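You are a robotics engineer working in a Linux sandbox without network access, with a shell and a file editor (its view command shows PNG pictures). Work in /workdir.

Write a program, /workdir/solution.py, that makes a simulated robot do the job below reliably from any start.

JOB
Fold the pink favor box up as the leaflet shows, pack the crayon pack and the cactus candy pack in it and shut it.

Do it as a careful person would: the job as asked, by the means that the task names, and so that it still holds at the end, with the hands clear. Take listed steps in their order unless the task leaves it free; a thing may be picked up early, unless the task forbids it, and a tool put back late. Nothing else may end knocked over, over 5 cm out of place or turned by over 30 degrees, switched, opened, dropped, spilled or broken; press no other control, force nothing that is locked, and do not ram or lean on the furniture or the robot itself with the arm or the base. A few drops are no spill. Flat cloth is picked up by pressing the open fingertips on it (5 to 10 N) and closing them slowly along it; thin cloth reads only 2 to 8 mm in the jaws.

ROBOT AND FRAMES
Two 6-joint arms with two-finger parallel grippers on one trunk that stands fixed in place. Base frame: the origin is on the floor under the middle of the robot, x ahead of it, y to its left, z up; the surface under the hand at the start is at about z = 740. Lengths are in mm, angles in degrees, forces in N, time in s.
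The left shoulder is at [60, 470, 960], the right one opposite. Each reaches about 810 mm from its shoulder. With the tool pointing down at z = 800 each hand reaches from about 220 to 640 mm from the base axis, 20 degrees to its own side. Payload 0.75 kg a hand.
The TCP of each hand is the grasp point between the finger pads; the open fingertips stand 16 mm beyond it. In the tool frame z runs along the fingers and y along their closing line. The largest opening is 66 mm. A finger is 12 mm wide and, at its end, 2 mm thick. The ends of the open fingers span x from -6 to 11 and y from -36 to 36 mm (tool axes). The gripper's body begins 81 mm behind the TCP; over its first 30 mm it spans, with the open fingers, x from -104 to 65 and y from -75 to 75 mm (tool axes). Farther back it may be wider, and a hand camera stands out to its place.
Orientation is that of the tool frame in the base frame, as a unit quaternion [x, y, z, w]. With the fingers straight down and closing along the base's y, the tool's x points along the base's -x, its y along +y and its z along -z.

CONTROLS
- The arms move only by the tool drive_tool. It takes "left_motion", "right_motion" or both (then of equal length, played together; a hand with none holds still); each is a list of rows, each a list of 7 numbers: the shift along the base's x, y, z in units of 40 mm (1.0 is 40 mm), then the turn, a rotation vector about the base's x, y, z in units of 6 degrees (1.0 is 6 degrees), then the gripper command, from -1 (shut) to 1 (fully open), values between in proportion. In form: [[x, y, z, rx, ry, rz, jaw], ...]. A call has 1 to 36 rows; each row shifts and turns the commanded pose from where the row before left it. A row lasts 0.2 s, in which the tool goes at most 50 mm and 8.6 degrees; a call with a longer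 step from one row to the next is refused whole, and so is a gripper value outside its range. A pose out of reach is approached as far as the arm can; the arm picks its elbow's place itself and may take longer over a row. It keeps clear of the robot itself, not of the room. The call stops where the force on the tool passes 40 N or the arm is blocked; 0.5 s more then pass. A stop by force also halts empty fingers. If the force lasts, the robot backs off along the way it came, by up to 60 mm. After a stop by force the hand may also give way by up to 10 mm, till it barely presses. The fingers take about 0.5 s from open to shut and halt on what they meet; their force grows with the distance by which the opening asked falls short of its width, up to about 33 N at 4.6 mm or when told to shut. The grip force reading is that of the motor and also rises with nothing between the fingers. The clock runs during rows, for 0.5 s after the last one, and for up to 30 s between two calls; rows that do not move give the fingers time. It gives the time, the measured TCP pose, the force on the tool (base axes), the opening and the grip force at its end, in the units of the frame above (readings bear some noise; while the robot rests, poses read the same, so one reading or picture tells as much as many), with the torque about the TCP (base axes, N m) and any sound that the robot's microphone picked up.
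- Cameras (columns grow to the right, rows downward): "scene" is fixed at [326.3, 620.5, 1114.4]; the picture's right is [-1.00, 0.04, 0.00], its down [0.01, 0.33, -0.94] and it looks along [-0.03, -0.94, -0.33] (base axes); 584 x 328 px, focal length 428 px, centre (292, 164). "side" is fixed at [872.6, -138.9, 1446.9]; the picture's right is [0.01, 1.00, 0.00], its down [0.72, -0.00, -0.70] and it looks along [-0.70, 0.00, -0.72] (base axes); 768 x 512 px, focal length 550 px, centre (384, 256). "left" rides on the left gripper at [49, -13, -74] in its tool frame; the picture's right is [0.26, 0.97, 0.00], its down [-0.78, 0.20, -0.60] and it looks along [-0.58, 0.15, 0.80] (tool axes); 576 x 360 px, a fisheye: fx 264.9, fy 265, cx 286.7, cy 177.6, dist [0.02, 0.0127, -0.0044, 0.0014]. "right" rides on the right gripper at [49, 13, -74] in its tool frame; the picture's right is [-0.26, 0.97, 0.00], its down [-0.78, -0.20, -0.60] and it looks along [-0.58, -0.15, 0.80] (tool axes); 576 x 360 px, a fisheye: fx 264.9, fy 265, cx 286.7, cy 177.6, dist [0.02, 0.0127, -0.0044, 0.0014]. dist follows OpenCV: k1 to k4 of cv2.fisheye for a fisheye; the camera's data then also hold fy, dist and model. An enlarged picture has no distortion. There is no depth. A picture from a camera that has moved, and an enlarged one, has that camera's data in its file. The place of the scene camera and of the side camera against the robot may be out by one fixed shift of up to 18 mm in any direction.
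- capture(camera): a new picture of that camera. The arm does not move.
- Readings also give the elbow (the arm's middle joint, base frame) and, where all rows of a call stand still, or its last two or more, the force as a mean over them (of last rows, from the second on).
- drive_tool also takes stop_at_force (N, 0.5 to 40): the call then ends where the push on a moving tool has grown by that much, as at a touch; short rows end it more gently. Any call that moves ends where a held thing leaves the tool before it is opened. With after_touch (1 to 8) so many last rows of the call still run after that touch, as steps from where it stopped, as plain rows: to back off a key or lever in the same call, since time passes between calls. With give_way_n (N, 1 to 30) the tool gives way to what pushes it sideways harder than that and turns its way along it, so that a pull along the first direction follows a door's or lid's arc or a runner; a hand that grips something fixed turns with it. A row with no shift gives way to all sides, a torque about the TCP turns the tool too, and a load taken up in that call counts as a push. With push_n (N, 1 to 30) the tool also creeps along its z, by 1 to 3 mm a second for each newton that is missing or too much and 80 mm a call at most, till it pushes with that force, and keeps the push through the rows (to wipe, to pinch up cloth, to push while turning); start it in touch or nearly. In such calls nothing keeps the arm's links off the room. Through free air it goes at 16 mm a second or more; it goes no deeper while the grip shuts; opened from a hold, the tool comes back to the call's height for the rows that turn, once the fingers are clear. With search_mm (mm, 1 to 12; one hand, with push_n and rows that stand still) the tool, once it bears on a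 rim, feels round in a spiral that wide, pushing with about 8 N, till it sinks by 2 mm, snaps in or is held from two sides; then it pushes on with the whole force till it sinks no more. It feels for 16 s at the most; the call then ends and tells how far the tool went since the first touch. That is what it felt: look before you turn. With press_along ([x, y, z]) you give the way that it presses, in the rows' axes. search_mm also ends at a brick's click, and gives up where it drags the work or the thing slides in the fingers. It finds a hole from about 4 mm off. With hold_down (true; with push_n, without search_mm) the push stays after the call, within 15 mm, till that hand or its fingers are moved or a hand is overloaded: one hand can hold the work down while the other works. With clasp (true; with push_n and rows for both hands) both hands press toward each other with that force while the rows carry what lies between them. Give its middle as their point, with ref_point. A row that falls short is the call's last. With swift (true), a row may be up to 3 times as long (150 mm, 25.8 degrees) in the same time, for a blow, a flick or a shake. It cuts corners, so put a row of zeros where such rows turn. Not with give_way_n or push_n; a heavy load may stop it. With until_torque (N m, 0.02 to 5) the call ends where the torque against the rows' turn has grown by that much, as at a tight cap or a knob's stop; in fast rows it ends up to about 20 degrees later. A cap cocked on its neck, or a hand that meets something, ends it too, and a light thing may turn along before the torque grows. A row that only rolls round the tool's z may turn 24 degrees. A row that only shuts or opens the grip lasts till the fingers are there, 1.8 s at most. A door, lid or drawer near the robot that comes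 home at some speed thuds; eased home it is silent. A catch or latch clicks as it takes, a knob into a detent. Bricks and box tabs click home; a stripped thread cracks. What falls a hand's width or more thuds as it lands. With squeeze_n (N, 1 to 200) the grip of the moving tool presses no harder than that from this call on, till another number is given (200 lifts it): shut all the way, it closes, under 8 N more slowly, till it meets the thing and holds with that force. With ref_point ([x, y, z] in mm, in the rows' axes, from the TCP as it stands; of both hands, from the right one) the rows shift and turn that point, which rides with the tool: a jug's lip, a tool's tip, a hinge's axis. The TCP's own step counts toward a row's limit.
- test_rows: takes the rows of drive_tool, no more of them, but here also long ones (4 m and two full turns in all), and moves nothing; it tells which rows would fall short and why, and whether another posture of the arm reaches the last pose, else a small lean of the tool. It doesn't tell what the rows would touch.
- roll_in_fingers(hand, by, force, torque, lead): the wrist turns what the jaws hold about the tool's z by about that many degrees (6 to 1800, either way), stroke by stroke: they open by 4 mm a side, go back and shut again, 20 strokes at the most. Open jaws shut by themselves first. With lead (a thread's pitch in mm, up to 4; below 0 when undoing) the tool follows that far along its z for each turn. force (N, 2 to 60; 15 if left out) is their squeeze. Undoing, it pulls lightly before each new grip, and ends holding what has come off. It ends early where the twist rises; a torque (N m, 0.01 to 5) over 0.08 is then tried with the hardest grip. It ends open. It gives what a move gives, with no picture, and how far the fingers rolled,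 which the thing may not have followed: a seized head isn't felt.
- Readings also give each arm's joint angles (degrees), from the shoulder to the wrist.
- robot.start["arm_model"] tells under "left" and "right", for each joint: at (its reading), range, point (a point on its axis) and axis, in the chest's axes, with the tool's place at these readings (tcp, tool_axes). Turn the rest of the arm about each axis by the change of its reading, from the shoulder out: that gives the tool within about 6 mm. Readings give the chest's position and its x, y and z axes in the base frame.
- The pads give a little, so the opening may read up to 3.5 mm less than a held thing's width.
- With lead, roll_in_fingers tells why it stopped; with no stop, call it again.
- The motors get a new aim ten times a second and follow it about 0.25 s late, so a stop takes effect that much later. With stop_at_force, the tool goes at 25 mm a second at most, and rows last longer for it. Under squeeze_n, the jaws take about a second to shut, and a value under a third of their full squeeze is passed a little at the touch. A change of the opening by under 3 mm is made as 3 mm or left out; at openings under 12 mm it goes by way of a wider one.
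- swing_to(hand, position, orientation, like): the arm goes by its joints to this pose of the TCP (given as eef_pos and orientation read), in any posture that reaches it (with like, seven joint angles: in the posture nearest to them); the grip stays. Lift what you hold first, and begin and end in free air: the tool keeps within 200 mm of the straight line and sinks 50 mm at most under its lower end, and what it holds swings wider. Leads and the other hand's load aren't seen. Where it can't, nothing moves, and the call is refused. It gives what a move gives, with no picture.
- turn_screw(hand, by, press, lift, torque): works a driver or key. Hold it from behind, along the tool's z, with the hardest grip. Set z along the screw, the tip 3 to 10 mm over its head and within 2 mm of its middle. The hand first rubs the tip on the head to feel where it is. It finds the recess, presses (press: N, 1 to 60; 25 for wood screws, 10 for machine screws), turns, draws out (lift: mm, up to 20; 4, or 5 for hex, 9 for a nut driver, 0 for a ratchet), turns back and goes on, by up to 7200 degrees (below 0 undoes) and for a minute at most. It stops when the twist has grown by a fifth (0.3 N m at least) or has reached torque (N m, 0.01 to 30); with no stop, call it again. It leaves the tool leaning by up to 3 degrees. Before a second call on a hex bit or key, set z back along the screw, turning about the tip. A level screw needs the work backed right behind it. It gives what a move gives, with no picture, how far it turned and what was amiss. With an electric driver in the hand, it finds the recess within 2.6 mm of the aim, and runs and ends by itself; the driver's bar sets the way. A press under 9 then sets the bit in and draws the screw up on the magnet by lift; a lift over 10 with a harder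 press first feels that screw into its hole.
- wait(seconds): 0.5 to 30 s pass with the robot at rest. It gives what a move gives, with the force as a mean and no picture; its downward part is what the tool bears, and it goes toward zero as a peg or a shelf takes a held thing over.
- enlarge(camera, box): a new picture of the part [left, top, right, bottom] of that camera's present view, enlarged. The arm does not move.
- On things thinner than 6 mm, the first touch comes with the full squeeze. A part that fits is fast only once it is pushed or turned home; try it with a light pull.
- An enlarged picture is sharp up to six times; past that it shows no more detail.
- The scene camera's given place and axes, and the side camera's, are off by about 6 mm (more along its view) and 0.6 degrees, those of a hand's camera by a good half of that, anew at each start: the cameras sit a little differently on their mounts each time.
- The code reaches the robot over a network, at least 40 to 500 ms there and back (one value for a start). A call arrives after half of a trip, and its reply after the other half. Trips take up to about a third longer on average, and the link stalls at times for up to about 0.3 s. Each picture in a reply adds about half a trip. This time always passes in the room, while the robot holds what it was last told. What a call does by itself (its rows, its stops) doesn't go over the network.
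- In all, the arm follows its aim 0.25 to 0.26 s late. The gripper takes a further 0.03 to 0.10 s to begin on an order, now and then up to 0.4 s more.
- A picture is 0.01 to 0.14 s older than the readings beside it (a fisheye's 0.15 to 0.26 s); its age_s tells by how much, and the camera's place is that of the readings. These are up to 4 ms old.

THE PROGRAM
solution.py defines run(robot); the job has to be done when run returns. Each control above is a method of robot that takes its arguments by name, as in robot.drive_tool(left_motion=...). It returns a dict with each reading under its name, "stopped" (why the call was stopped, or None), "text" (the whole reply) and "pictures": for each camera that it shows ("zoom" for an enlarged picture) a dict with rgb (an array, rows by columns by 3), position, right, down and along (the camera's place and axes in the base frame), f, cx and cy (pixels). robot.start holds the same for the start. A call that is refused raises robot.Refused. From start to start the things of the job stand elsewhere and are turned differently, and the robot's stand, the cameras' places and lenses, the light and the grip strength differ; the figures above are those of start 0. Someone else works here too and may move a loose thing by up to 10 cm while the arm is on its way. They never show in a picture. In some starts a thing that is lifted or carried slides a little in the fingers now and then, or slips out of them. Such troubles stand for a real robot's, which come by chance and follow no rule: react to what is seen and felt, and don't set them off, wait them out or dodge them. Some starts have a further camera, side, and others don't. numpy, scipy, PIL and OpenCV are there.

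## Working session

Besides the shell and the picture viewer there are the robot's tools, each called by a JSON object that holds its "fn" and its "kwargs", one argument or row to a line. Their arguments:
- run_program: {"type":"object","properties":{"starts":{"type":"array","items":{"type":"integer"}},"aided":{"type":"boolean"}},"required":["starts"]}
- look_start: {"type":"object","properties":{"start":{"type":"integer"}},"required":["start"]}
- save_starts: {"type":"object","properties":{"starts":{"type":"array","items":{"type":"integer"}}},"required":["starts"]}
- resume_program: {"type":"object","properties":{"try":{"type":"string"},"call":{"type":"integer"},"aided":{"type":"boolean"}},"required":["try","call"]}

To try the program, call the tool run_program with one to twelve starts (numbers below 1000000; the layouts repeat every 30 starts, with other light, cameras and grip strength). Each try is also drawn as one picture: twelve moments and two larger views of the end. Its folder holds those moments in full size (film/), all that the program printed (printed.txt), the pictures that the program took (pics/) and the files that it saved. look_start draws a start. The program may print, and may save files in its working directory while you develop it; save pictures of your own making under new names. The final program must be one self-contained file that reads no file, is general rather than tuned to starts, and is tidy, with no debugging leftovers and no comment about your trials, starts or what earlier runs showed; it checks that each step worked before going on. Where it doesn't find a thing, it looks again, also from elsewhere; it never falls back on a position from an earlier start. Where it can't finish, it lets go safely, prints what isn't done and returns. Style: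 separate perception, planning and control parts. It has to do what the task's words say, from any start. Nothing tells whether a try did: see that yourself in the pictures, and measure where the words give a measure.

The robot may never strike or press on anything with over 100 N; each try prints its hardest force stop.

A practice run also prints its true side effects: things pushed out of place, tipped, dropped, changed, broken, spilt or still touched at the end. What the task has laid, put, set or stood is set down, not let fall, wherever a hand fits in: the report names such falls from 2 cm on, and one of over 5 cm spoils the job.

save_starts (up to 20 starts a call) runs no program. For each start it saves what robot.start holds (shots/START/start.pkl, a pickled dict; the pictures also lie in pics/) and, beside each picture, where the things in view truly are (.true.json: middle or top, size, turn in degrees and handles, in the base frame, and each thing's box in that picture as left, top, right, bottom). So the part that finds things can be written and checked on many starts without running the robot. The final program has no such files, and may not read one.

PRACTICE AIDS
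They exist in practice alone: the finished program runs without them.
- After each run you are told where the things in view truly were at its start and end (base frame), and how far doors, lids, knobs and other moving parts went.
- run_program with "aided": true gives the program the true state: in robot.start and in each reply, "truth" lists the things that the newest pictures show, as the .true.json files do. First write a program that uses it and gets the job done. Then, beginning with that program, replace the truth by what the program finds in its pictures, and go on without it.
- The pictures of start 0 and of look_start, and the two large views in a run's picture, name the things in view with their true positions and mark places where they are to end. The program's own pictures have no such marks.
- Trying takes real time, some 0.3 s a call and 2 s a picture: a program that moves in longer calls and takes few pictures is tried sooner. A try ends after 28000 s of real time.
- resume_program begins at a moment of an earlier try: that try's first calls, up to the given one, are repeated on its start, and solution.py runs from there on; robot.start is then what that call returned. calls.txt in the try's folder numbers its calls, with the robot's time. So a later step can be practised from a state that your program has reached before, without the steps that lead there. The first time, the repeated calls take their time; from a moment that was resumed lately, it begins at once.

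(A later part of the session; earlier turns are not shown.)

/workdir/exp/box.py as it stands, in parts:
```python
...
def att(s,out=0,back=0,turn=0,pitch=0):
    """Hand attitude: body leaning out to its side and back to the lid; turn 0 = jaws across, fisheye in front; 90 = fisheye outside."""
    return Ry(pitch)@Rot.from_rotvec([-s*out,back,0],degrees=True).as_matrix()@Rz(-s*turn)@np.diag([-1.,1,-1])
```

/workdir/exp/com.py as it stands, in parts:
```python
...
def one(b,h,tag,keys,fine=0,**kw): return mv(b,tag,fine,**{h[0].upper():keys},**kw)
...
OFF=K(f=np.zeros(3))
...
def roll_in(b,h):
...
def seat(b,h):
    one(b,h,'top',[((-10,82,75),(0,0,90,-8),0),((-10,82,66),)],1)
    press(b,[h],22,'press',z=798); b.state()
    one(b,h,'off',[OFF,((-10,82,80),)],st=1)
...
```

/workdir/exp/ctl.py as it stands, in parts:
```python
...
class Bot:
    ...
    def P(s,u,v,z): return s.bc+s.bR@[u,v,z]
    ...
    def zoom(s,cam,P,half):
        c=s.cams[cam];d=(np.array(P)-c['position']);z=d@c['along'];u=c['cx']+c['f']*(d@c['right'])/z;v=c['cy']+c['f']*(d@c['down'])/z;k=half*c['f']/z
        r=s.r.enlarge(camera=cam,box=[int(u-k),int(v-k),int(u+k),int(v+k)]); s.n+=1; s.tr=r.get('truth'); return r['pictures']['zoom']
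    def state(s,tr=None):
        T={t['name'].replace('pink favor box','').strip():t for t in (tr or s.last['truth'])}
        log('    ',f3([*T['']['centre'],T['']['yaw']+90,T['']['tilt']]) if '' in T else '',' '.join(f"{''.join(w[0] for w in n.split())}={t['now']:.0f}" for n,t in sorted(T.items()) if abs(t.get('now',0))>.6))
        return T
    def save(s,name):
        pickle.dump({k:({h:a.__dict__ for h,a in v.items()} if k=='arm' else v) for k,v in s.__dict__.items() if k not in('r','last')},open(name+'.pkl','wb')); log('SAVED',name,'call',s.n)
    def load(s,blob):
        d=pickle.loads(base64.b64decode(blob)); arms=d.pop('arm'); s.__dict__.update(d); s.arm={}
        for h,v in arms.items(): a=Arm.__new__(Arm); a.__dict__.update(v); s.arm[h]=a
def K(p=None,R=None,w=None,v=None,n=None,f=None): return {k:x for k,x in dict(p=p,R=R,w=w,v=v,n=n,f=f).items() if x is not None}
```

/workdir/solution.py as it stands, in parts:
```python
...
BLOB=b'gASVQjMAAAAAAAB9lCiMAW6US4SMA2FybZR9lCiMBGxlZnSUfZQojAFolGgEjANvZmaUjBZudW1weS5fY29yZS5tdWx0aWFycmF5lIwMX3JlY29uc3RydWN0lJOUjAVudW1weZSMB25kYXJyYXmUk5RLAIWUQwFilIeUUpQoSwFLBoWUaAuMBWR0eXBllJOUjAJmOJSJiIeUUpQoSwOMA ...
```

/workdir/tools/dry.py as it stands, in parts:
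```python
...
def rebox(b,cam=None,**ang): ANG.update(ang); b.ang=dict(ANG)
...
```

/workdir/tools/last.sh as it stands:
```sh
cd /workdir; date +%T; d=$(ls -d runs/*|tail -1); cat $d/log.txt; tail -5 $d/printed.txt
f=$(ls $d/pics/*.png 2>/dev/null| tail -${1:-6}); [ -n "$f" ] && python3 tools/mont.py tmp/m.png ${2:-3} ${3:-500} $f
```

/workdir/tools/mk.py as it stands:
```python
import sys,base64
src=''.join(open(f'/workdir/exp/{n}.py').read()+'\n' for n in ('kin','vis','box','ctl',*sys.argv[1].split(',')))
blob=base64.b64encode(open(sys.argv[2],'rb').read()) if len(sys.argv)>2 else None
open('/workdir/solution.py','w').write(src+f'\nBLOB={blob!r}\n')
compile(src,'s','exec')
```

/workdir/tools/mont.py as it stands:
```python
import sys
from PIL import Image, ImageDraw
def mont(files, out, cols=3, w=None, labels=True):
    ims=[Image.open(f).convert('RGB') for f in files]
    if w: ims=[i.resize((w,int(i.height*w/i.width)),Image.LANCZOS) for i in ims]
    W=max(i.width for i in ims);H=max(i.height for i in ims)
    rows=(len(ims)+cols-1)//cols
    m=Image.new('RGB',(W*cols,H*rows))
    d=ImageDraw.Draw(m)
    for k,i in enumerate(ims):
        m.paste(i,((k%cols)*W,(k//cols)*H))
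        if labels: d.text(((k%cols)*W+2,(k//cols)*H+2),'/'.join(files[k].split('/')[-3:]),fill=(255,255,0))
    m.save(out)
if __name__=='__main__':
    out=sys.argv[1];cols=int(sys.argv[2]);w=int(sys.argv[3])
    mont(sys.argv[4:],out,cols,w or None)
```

View /workdir/tmp/m.png

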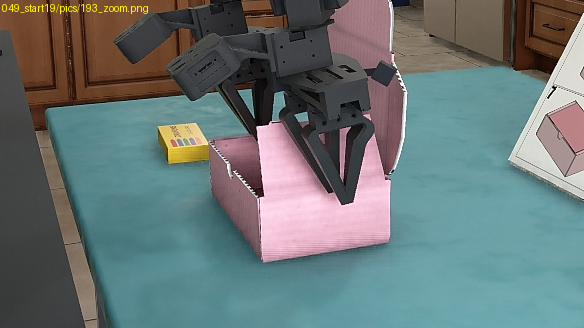

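```bash
cd /workdir
cat > exp/e33.py <<'E'
def run(robot):
    b=Bot(robot); b.load(BLOB); rebox(b,back=87,front=87,rlw=10,low=90,lwt=90,liw=90,lbe=90,rfe=90,lfe=90,rbe=100,row=42)
    one(b,'left','lean',[((-10,85,40),(-1,0,180,-10))]); rebox(b)
    roll_in(b,'right')
    one(b,'left','rel',[OFF,K(w=40),((-10,85,90),),((-30,190,100),(10,0,130))]); rebox(b)
    seat(b,'right'); b.save('sides')
    b.zoom('scene',b.P(0,0,50),150); b.state(b.tr)
E
python3 tools/mk.py com,e33 runs/049_start19/side.pkl;  python3 tools/dry.py | sed 's/ [lr]\.fing[^ ]*//g' | grep =
```

```text
r2 r:55,44,80,-11,51,-117 l.rail|r.rail=1
p3 r:55,43,82,-11,50,-117 l.rail|r.rail=4
open r:55,36,80,-10,58,-119 l.rail|r.rail=6
rel l:36,16,110,13,48,-108 l.rail|r.rail=6
```

{"fn": "resume_program", "kwargs": {
  "try": "049_start19",
  "call": 141,
  "aided": true
}}

```text
start 19: the program ran to its end; ended at 365 s after 14 calls; force stops 0; side effects: none; picture: runs/050_start19/film.png
truly, at the start (base frame, mm): pink favor box middle [346.0, -62.0, 741.0], turned -110.0 degrees; crayon pack middle [344.0, 274.0, 749.0], turned 87.0 degrees; pink favor box inside top [349.0, -63.0, 743.0], turned -110.0 degrees; cactus candy pack middle [588.0, -273.0, 750.0], turned 172.0 degrees; pink favor box left inner wall middle [408.0, 104.0, 741.0], turned to 0.0 degrees (shut 90.0, open 0.0); pink favor box left wall top middle [397.0, 76.0, 741.0], turned to 0.0 degrees (shut 90.0, open 0.0); pink favor box left outer wall middle [386.0, 47.0, 741.0], turned to -0.0 degrees (shut 90.0, open 0.0); pink favor box left front ear middle [307.0, 70.0, 741.0], turned to -0.0 degrees (shut 90.0, open 0.0); pink favor box left back ear middle [462.0, 12.0, 741.0], turned to 0.0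 degrees (shut 90.0, open 0.0); pink favor box right outer wall middle [305.0, -170.0, 741.0], turned to -0.0 degrees (shut 90.0, open 0.0); pink favor box right wall top middle [294.0, -199.0, 741.0], turned to 0.0 degrees (shut 90.0, open 0.0); pink favor box right back ear middle [385.0, -194.0, 741.0], turned to 0.0 degrees (shut 90.0, open 0.0); pink favor box right inner wall middle [284.0, -228.0, 741.0], turned to 0.0 degrees (shut 90.0, open 0.0); pink favor box right front ear middle [230.0, -136.0, 741.0], turned to -0.0 degrees (shut 90.0, open 0.0); pink favor box back wall middle [425.0, -91.0, 741.0], turned to -0.0 degrees (shut 90.0, open 0.0); pink favor box front wall middle [267.0, -32.0, 741.0], turned to 0.0 degrees (shut 90.0, open 0.0)
truly, at the end (base frame, mm): pink favor box middle [385.0, 11.0, 741.0], turned -92.0 degrees; crayon pack middle [344.0, 274.0, 749.0], turned 87.0 degrees; cactus candy pack middle [588.0, -273.0, 750.0], turned 172.0 degrees; pink favor box right wall top middle [381.0, -74.0, 797.0], turned to 86.4 degrees (shut 90.0, open 0.0); pink favor box right inner wall middle [381.0, -71.0, 770.0], turned to 92.9 degrees (shut 90.0, open 0.0); pink favor box right outer wall middle [381.0, -78.0, 769.0], turned to 89.5 degrees (shut 90.0, open 0.0); pink favor box right lid wing middle [437.0, -88.0, 853.0], turned to 7.5 degrees (shut 90.0, open 0.0); pink favor box lid middle [444.0, 8.0, 851.0], turned to -1.4 degrees (shut 90.0, open 0.0); pink favor box front wall middle [328.0, 13.0, 769.0], turned to 89.4 degrees (shut 90.0, open 0.0); pink favor box back wall middle [441.0, 9.0, 769.0], turned to 89.4 degrees (shut 90.0, open 0.0); pink favor box left lid wing middle [448.0, 105.0, 853.0], turned to -1.4 degrees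 (shut 90.0, open 0.0); pink favor box left wall top middle [388.0, 96.0, 797.0], turned to 88.8 degrees (shut 90.0, open 0.0); pink favor box left outer wall middle [388.0, 99.0, 769.0], turned to 89.5 degrees (shut 90.0, open 0.0); pink favor box left front ear middle [356.0, 97.0, 768.0], turned to 89.5 degrees (shut 90.0, open 0.0); pink favor box left inner wall middle [388.0, 92.0, 770.0], turned to 90.4 degrees (shut 90.0, open 0.0); pink favor box tuck flap middle [446.0, 8.0, 930.0], turned to 0.1 degrees (shut 90.0, open 0.0)
truly, parts that move: pink favor box left inner wall turns from 90 (shut) to 0 (open) degrees: 0 at the start, 0 to 90.8 on the way, 90.4 at the end; pink favor box left wall top turns from 90 (shut) to 0 (open) degrees: 0 at the start, 0 to 90.2 on the way, 88.8 at the end; pink favor box left outer wall turns from 90 (shut) to 0 (open) degrees: -0 at the start, -0 to 90.5 on the way, 89.5 at the end; pink favor box left front ear turns from 90 (shut) to 0 (open) degrees: -0 at the start, -0 to 90 on the way, 89.5 at the end; pink favor box left back ear turns from 90 (shut) to 0 (open) degrees: 0 at the start, 0 to 90 on the way, 89.5 at the end; pink favor box right outer wall turns from 90 (shut) to 0 (open) degrees: -0 at the start, -0 to 90.6 on the way, 89.5 at the end; pink favor box right wall top turns from 90 (shut) to 0 (open) degrees: 0 at the start, 0 to 98.3 on the way, 86.4 at the end; pink favor box right back ear turns from 90 (shut) to 0 (open) degrees: 0 at the start, 0 to 103.6 on the way, 89.7 at the end
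```

```bash
sh /workdir/tools/last.sh 1 1 584
```

```text
18:15:10
     390,10,741,-3,0 bw=87 fw=88 lbe=90 lfe=90 liw=90 llw=-1 low=90 lwt=90 riw=4 rlw=10 row=40 rwt=8
#142 lean l -12,86,41 e -2,1,1 F 9,-10,5 w 8.7
     388,12,742,-3,0 bw=87 fw=88 lbe=90 lfe=90 liw=90 llw=-1 low=90 lwt=90 riw=4 rlw=10 row=40 rwt=8
#144 r0 (3.1) r -2,-210,52 e -3,1,1 F 8,7,-4 w 65.2
#145 r1 r 2,-100,53 e 1,-2,4 F -6,-10,4 w 65.0
     388,13,741,-2,0 fw=88 lbe=90 lfe=90 liw=90 llw=-1 low=90 lwt=90 rbe=103 rfe=95 riw=11 rlw=10 row=91 rwt=87
#146 r2 r 1,-77,14 e 1,1,4 F -5,-7,4 w 33.1
     388,13,741,-2,0 bw=90 fw=88 lbe=90 lfe=90 liw=90 llw=-1 low=90 lwt=90 rbe=90 rfe=89 riw=59 row=89 rwt=98
#147 p3 r -0,-83,13 e -0,2,3 F 5,12,-5 w 8.4
     386,13,742,-2,0 bw=90 lbe=90 lfe=90 liw=90 llw=-1 low=90 lwt=90 rbe=90 rfe=90 riw=110 rlw=9 row=90 rwt=70
  !! slide {'heard': 'click, click'}
#148 slide r -4,-85,3 e -4,-0,-2 F 3,8,9 w 9.6
     384,11,741,-2,0 bw=90 fw=88 lbe=90 lfe=90 liw=90 llw=-1 low=90 lwt=90 rbe=90 rfe=90 riw=100 row=90 rwt=80
#149 open r 0,-88,73 e 0,-3,-3 F -1,-2,-5 w 39.4
     385,12,741,-2,0 fw=89 lbe=90 lfe=90 liw=90 llw=-1 low=90 lwt=90 rbe=90 rfe=90 riw=100 rlw=8 row=90 rwt=80
#150 rel l -28,188,104 e 2,-2,4 F 10,-7,-2 w 39.7
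     385,13,741,-2,0 bw=89 fw=89 lfe=90 llw=-1 low=90 lwt=89 l=-2 rbe=90 rfe=90 riw=100 rlw=8 row=90 rwt=80
#152 top (3.4) r -9,-86,57 e 1,-4,-9 F -1,-2,3 w 0.0
#153 press r -9,-84,55 e 1,-2,-3 F 4,4,29 w 0.0
     386,13,742,-2,0 bw=89 fw=89 lfe=90 llw=-1 low=90 lwt=89 l=-2 rbe=90 rfe=90 riw=93 rlw=8 row=90 rwt=86
#154 off r -10,-87,70 e -0,-5,-10 F -1,-2,-6 w 0.0
     385,11,741,-2,0 bw=89 fw=89 lfe=90 llw=-1 low=90 lwt=89 l=-1 rbe=90 rfe=90 riw=93 rlw=8 row=90 rwt=86
SAVED sides call 154
     385,11,741,-2,0 bw=89 fw=89 lfe=90 llw=-1 low=90 lwt=89 l=-1 rbe=90 rfe=90 riw=93 rlw=8 row=90 rwt=86
```

```bash
cd /workdir; ls; wc -l exp/*.py tools/*
```

```text
exp
pics
runs
shots
solution.py
start0
tmp
tools
   23 exp/box.py
  130 exp/com.py
  123 exp/ctl.py
   18 exp/e1.py
   17 exp/e10.py
   17 exp/e11.py
   10 exp/e12.py
   15 exp/e13.py
   28 exp/e14.py
   20 exp/e15.py
   27 exp/e16.py
   14 exp/e17.py
    8 exp/e18.py
   24 exp/e19.py
   22 exp/e2.py
    3 exp/e20.py
   10 exp/e21.py
   32 exp/e22.py
   29 exp/e23.py
    3 exp/e24.py
   13 exp/e25.py
   20 exp/e26.py
   16 exp/e27.py
   13 exp/e28.py
   11 exp/e29.py
   32 exp/e3.py
   10 exp/e30.py
   12 exp/e31.py
   12 exp/e32.py
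    7 exp/e33.py
   25 exp/e4.py
   31 exp/e5.py
   38 exp/e6.py
   26 exp/e7.py
   29 exp/e8.py
   13 exp/e9.py
   37 exp/kin.py
   31 exp/lib0.py
   41 exp/vis.py
   40 tools/dry.py
   45 tools/geo.py
    2 tools/last.sh
    5 tools/mk.py
   16 tools/mont.py
   25 tools/opt.py
    8 tools/tr.py
 1131 total
```

```bash
cd /workdir; cat exp/kin.py exp/box.py exp/ctl.py
```

```text
import numpy as np
from scipy.spatial.transform import Rotation as Rot
SIDE={'left':1,'right':-1}
def Rx(a): c,s=np.cos(np.radians(a)),np.sin(np.radians(a)); return np.array([[1,0,0],[0,c,-s],[0,s,c]])
def Ry(a): c,s=np.cos(np.radians(a)),np.sin(np.radians(a)); return np.array([[c,0,s],[0,1,0],[-s,0,c]])
def Rz(a): c,s=np.cos(np.radians(a)),np.sin(np.radians(a)); return np.array([[c,-s,0],[s,c,0],[0,0,1]])
UP=np.array([60,0,300.]); FORE=300.; HAND=199.7
def fk(h,q,full=False):
    s=-SIDE[h]
    p0=np.array([60,470*SIDE[h],960.])
    R1=Rz(s*q[0]); R2=R1@Ry(q[1]); pe=p0+R2@UP
    R3=R2@Ry(q[2]); pw=pe+R3[:,2]*FORE
    R4=R3@Rz(s*q[3]); R5=R4@Ry(q[4]); R6=R5@Rz(s*q[5]); p=pw+R6[:,2]*HAND
    if full:
        ax=np.array([[0,0,s],R1[:,1],R1[:,1],s*R3[:,2],R4[:,1],s*R5[:,2]]); pts=np.array([p0,p0,pe,pw,pw,pw])
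        return p,R6,ax,pts
    return p,R6
def jac(h,q):
    p,R,ax,pts=fk(h,q,True)
    return np.vstack([np.cross(ax,p-pts).T/1000,ax.T])
def ik(h,p,R,like):
    s=-SIDE[h]
    w=np.array(p)-R[:,2]*HAND-[60,470*SIDE[h],960.]
    a=np.degrees(np.arctan2(w[1],w[0])); r=np.hypot(w[0],w[1]); d=np.linalg.norm(w); L=np.linalg.norm(UP); o=np.degrees(np.arctan2(60,300))
    b=np.degrees(np.arccos(np.clip((L*L+d*d-FORE**2)/(2*L*d),-1,1)))
    e=np.degrees(np.arccos(np.clip((d*d-L*L-FORE**2)/(2*L*FORE),-1,1)))
    q1=np.degrees(np.arctan2(r,w[2]))-b-o; q2=e+o
    M=(Rz(a)@Ry(q1+q2)).T@R
    best=None
    for f in (1,-1):
        q4=f*np.degrees(np.arccos(np.clip(M[2,2],-1,1)))
        q3=np.degrees(np.arctan2(f*M[1,2],f*M[0,2])); q5=np.degrees(np.arctan2(f*M[2,1],-f*M[2,0]))
        q=np.array([s*a,q1,q2,s*q3,q4,s*q5])
        if like[4]>500: return q
        if best is None or np.abs(q-like).sum()<np.abs(best-like).sum(): best=q
    return best
def q6(r,h): return np.delete(np.array(r[h+'_joint angles']),2)
def _sym(h): return [(a,b) for a,b in h]+[(a,-b) for a,b in h[::-1]]
# panel: parent, hinge origin in the parent (along, across), heading of the panel in the parent, outline (along, across)
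PANELS={'floor':(None,(0,0),0,_sym([(-56.5,88.3),(56.5,88.3)])),
 'front':('floor',(-56.5,0),180,_sym([(0,85),(54.2,85),(54.2,10.5),(49,9.1),(45.2,5.3),(43.8,.1)])),
 'back':('floor',(56.5,0),0,_sym([(0,85),(55.1,85)])),
 'lid':('back',(55.1,0),0,_sym([(0,77.3),(109.4,77.3)])),
 'tuck':('lid',(109.4,0),0,_sym([(0,72.2),(26,72.2),(33.2,71),(40.8,65.8),(45.4,58.7),(46.9,51)]))}
for _n,_s in (('l',1),('r',-1)):
    _ear=[(0,2.5),(48.2,2.5),(52,6.5),(52,36.1),(27,50.3),(0,51.9)]
    PANELS[_n+'fe']=('front',(0,-85*_s),-90*_s,[(a,_s*b) for a,b in _ear])
    PANELS[_n+'be']=('back',(0,85*_s),90*_s,[(a,-_s*b) for a,b in _ear])
    PANELS[_n+'ow']=('floor',(0,88.3*_s),90*_s,_sym([(0,57.6),(55,57.6)]))
    PANELS[_n+'wt']=(_n+'ow',(55,0),0,_sym([(0,53.6),(6.8,53.3)]))
    PANELS[_n+'iw']=(_n+'wt',(6.8,0),0,_sym([(0,53.3),(52.4,50.7),(52.4,41),(55.4,38.5),(55.4,20.8),(52.4,17.8)]))
    PANELS[_n+'lw']=('lid',(0,76.6*_s),90*_s,[(a,-_s*b) for a,b in [(0,1.4),(8.1,3),(15.2,6.6),(23.6,13.7),(30.8,21.9),(38.2,33.2),(46,46.7),(46,85.1),(0,102)]])
def frames(ang,c=np.zeros(3),R=np.eye(3)):
    F={'floor':(c+R[:,2]*1.4,R)}
    for n,(par,o,hd,_) in PANELS.items():
        if par: p,M=F[par]; F[n]=(p+M[:,:2]@o,M@Rz(hd)@Ry(-ang.get(n,0)))
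    return F
def att(s,out=0,back=0,turn=0,pitch=0):
    """Hand attitude: body leaning out to its side and back to the lid; turn 0 = jaws across, fisheye in front; 90 = fisheye outside."""
    return Ry(pitch)@Rot.from_rotvec([-s*out,back,0],degrees=True).as_matrix()@Rz(-s*turn)@np.diag([-1.,1,-1])
import pickle, base64, time
np.set_printoptions(precision=1, suppress=True, linewidth=200)
DOWN=np.diag([-1.,1,-1]); TIP=16.
DATA=[]
LOGF=open('log.txt','w')
def log(*a): print(*a,file=LOGF,flush=True)
def f3(v): return ','.join(f'{x:.0f}' for x in v)
def rotv(R): return Rot.from_matrix(R).as_rotvec(degrees=True)
def rotm(v): return Rot.from_rotvec(v,degrees=True).as_matrix()
def grav(h,q):
    p,R,ax,pts=fk(h,q,True); t=np.zeros(6)
    for m,c,n in [(.8,(pts[1]+pts[2]*2)/3,2),(.7,(pts[2]+pts[3])/2,3),(.8,pts[3]+R[:,2]*85,5)]:
        t[:n]+=np.einsum('ij,ij->i',ax[:n],np.cross((c-pts[:n])/1000,[0,0,-9.81*m]))
    return t
class Arm:
    def __init__(s,h,r):
        s.h=h; s.off=np.zeros(6); s.sag=np.zeros(6); s.dead=np.array([.2,1.,.45,.2,.25,.3]); s.bias=np.zeros(6)
        s.read(r); s.cp,s.cR=fk(h,s.q); s.qd=s.q.copy(); s.w=66.; s.dir=np.zeros(6)
    f=np.zeros(3); stiff=np.array([120,330,300,30,55,20.])
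    def read(s,r):
        h=s.h; s.q=ik(h,r[h+'_eef_pos'],Rot.from_quat(r[h+'_orientation']).as_matrix(),q6(r,h))
        s.F=np.array(r.get(h+'_mean force',r[h+'_contact_force'])); s.width=r[h+'_grip_width']
    def true(s,q):
        p,R=fk(s.h,q+s.off+s.sag*grav(s.h,q)); return p+TIP*R[:,2],R
    def solve(s,p,R,like):
        q=ik(s.h,p-TIP*R[:,2],R,like+s.off)-s.off; return q-s.sag*grav(s.h,q)
    def posed(s,p,q):
        for _ in range(4):
            t=s.true(q)[0];ax,pts=fk(s.h,q,True)[2:];J=np.cross(ax[:3],t-pts[:3]).T
            q=q+np.r_[np.degrees(np.linalg.solve(J.T@J+400*np.eye(3),J.T@(p-t))),0,0,0]
        return s.true(q)[1]
    def aim(s): return s.true(s.qd)
    def now(s): return s.true(s.q)
    def expand(s,keys):
        p0,R0=s.aim(); w0=np.r_[s.w,s.f]; segs=[]
        for k in keys:
            p=np.array(k.get('p',p0),float);R=k.get('R',R0);w=np.r_[k.get('w',w0[0]),k.get('f',w0[1:])];v=k.get('v',150)
            rv=rotv(R@R0.T); n=k.get('n') or max(.02,np.linalg.norm(p-p0)/(v*.2),np.linalg.norm(rv)/6.5,abs(w-w0)[0]/20,np.linalg.norm((w-w0)[1:])/14)
            if k.get('j'):
                like=np.array([58,30,90,0,600,0]);qa,qb=s.solve(p0,R0,like),s.solve(p,R,like);m=int(np.abs(qb-qa).max()/15)+1;pa,wa=p0,w0
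                for f in np.arange(1,m+1)/m:
                    p1,R1,w1=pa+(p-pa)*f,s.posed(pa+(p-pa)*f,qa+(qb-qa)*f),wa+(w-wa)*f;rv=rotv(R1@R0.T)
                    segs.append((max(np.linalg.norm(p1-p0)/(v*.2),np.linalg.norm(rv)/7,np.abs(qb-qa).max()/m/10,.02),p0,p1-p0,R0,rv,w0,w1-w0));p0,R0,w0=p1,R1,w1
                continue
            segs.append((n,p0,p-p0,R0,rv,w0,w-w0)); p0,R0,w0=p,R,w
        ends=np.cumsum([g[0] for g in segs]); T=ends[-1]
        n=int(np.ceil(T+2.6)); st=np.ones(n); st[0]=.5; st[-3:]=[.55,.27,.08]; out=[]
        for t in np.cumsum(st)/st.sum()*T:
            i=min(np.searchsorted(ends,t),len(segs)-1); n,p,dp,R,rv,w,dw=segs[i]; f=1-(ends[i]-t)/n
            out.append((p+dp*f,rotm(rv*f)@R,w+dw*f))
        return out
    x=np.r_[.15,.9,.5,.15,.2,.15, 0,-.07,0,0,0,0, np.zeros(6)]; P=np.diag(np.r_[.1,.25,.2,.1,.1,.1, 0,.04,.06,.3,.3,0, 4,4,6,.7,.7,.7]**2); tr=np.zeros(6)
    def row(s,t):
        if t is not None:
            q=s.solve(t[0],t[1],s.qd); d=q-s.qd; s.dir=np.clip(s.dir+d/.15,-1,1); s.tr=s.tr*np.exp(-np.abs(d).max()/12); s.qd=q; s.w=t[2][0]; s.f=t[2][1:]
        p,R=fk(s.h,s.qd+s.x[:6]*s.dir+s.x[6:12]*grav(s.h,s.qd)+s.tr+s.flex()); p=p+s.x[12:15]; R=rotm(s.x[15:])@R
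        a=np.round((p-s.cp)/40,2); b=np.round(rotv(R@s.cR.T)/6,2)
        s.cp=s.cp+a*40; s.cR=rotm(b*6)@s.cR
        return [float(x) for x in (*a,*b,round(float(np.clip(s.w/33-1,-1,1)),2))]
    def flex(s):
        p,R,ax,pts=fk(s.h,s.qd,True); return np.degrees(np.cross(ax,p+TIP*R[:,2]-pts)@s.f/1000/s.stiff)
    def learn(s):
        p,R=fk(s.h,s.q); y=np.r_[s.cp-p,rotv(s.cR@R.T)]; J=jac(s.h,s.q)*np.r_[[17.45]*3,[1]*3][:,None]
        H=np.c_[J*s.dir,J*grav(s.h,s.q),np.eye(6)]; N=J@np.diag(np.array([.15,.4,.3,.6,.6,.6])**2)@J.T+np.eye(6)*.05
        G=s.P@H.T@np.linalg.inv(H@s.P@H.T+N); s.x=s.x+G@(y-H@s.x); s.P=s.P-G@H@s.P
        s.tr=np.linalg.solve(J.T@J+.01*np.eye(6),J.T@(y-H@s.x))
    def trim(s):
        e=(s.qd-s.q); flip=(np.abs(e)>[.07,.07,.1,.4,.25,.6])&(np.sign(e)!=s.dir)
        s.dir=np.where(flip,np.sign(e),s.dir); s.tr=np.where(flip,0,s.tr)
    def reset(s):
        s.cp,s.cR=fk(s.h,s.q); s.qd=s.q.copy(); s.f=np.zeros(3); s.dir=np.zeros(6); s.tr=np.zeros(6); s.x=np.r_[s.x[:12],np.zeros(6)]
        s.P=s.P.copy(); s.P[12:]=0; s.P[:,12:]=0; s.P[12:,12:]=np.diag([9,9,16,.3,.3,.3])
class Bot:
    def __init__(s,robot):
        s.r=robot; s.last=robot.start; s.n=0
        if 'left_eef_pos' in s.last: s.arm={h:Arm(h,s.last) for h in SIDE}
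    def go(s,tag='',fine=0,kw={},ang={},**keys):
        P={h:s.arm[h].expand(k) for h,k in keys.items()}; n=max(map(len,P.values()))
        for h in P: P[h]+=[None]*(n-len(P[h]))
        rows={h:[] for h in P}
        for i in range(n):
            x={h:np.array(s.arm[h].row(P[h][i])) for h in P}
            m=int(max(max(np.linalg.norm(r[:3])/1.2,np.linalg.norm(r[3:6])/1.39) for r in x.values()))+1
            for h,r in x.items(): rows[h]+=[[*map(float,np.round(np.round(r[:6]*(k+1)/m,2)-np.round(r[:6]*k/m,2),2)),float(r[6])] for k in range(m)]
        n=len(rows[h])
        for i in range(0,n,36):
            s.last=r=s.r.drive_tool(**{h+'_motion':rows[h][i:i+36] for h in P},**kw); s.n+=1
            for a in s.arm.values(): a.read(r); DATA.append((a.h,a.h in P,tag,a.q,ik(a.h,a.cp,a.cR,a.q),a.F,r[a.h+'_torque']))
            pickle.dump(DATA,open('data.pkl','wb'))
            ex={k:v for k,v in r.items() if v and not k.startswith(('left_','right_','chest','time','text','truth','stops so','stopped in')) and 'allow' not in k}
            if ex: log('  !!',tag,str(ex)[:200])
            if any('reach' in k for k in ex) or 'force' in str(r['stopped']) and not kw: s.state(); s.zoom('scene',s.P(0,0,50),150); raise SystemExit
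            if r['stopped'] or any('reach' in k for k in ex):
                for h in SIDE:
                    s.arm[h].reset()
                fine=0; break
        if fine:
            for h in P: s.arm[h].learn()
            err={h:np.linalg.norm(s.arm[h].now()[0]-s.arm[h].aim()[0]) for h in P}
            if fine>0 and max(err.values())>2:
                for h in P: s.arm[h].trim()
                return s.go(tag and tag+f' ({max(err.values()):.1f})',fine-1,**{h:[K()] for h in P})
        for h in P:
            a=s.arm[h];p,R=a.now();pd,Rd=a.aim()
            if tag: log(f'#{s.n} {tag} {h[0]}',f3(s.tobox(p)),'e',f3((p-pd)@s.bR),'F',f3(a.F@s.bR),'w',a.width)
        return r
    def tobox(s,p): return (p-s.bc)@s.bR
    def P(s,u,v,z): return s.bc+s.bR@[u,v,z]
    def cap(s,cam):
        r=s.r.capture(camera=cam); s.n+=1; s.tr=r.get('truth'); return r['pictures'][cam]
    def zoom(s,cam,P,half):
        c=s.cams[cam];d=(np.array(P)-c['position']);z=d@c['along'];u=c['cx']+c['f']*(d@c['right'])/z;v=c['cy']+c['f']*(d@c['down'])/z;k=half*c['f']/z
        r=s.r.enlarge(camera=cam,box=[int(u-k),int(v-k),int(u+k),int(v+k)]); s.n+=1; s.tr=r.get('truth'); return r['pictures']['zoom']
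    def state(s,tr=None):
        T={t['name'].replace('pink favor box','').strip():t for t in (tr or s.last['truth'])}
        log('    ',f3([*T['']['centre'],T['']['yaw']+90,T['']['tilt']]) if '' in T else '',' '.join(f"{''.join(w[0] for w in n.split())}={t['now']:.0f}" for n,t in sorted(T.items()) if abs(t.get('now',0))>.6))
        return T
    def save(s,name):
        pickle.dump({k:({h:a.__dict__ for h,a in v.items()} if k=='arm' else v) for k,v in s.__dict__.items() if k not in('r','last')},open(name+'.pkl','wb')); log('SAVED',name,'call',s.n)
    def load(s,blob):
        d=pickle.loads(base64.b64decode(blob)); arms=d.pop('arm'); s.__dict__.update(d); s.arm={}
        for h,v in arms.items(): a=Arm.__new__(Arm); a.__dict__.update(v); s.arm[h]=a
def K(p=None,R=None,w=None,v=None,n=None,f=None): return {k:x for k,x in dict(p=p,R=R,w=w,v=v,n=n,f=f).items() if x is not None}
```

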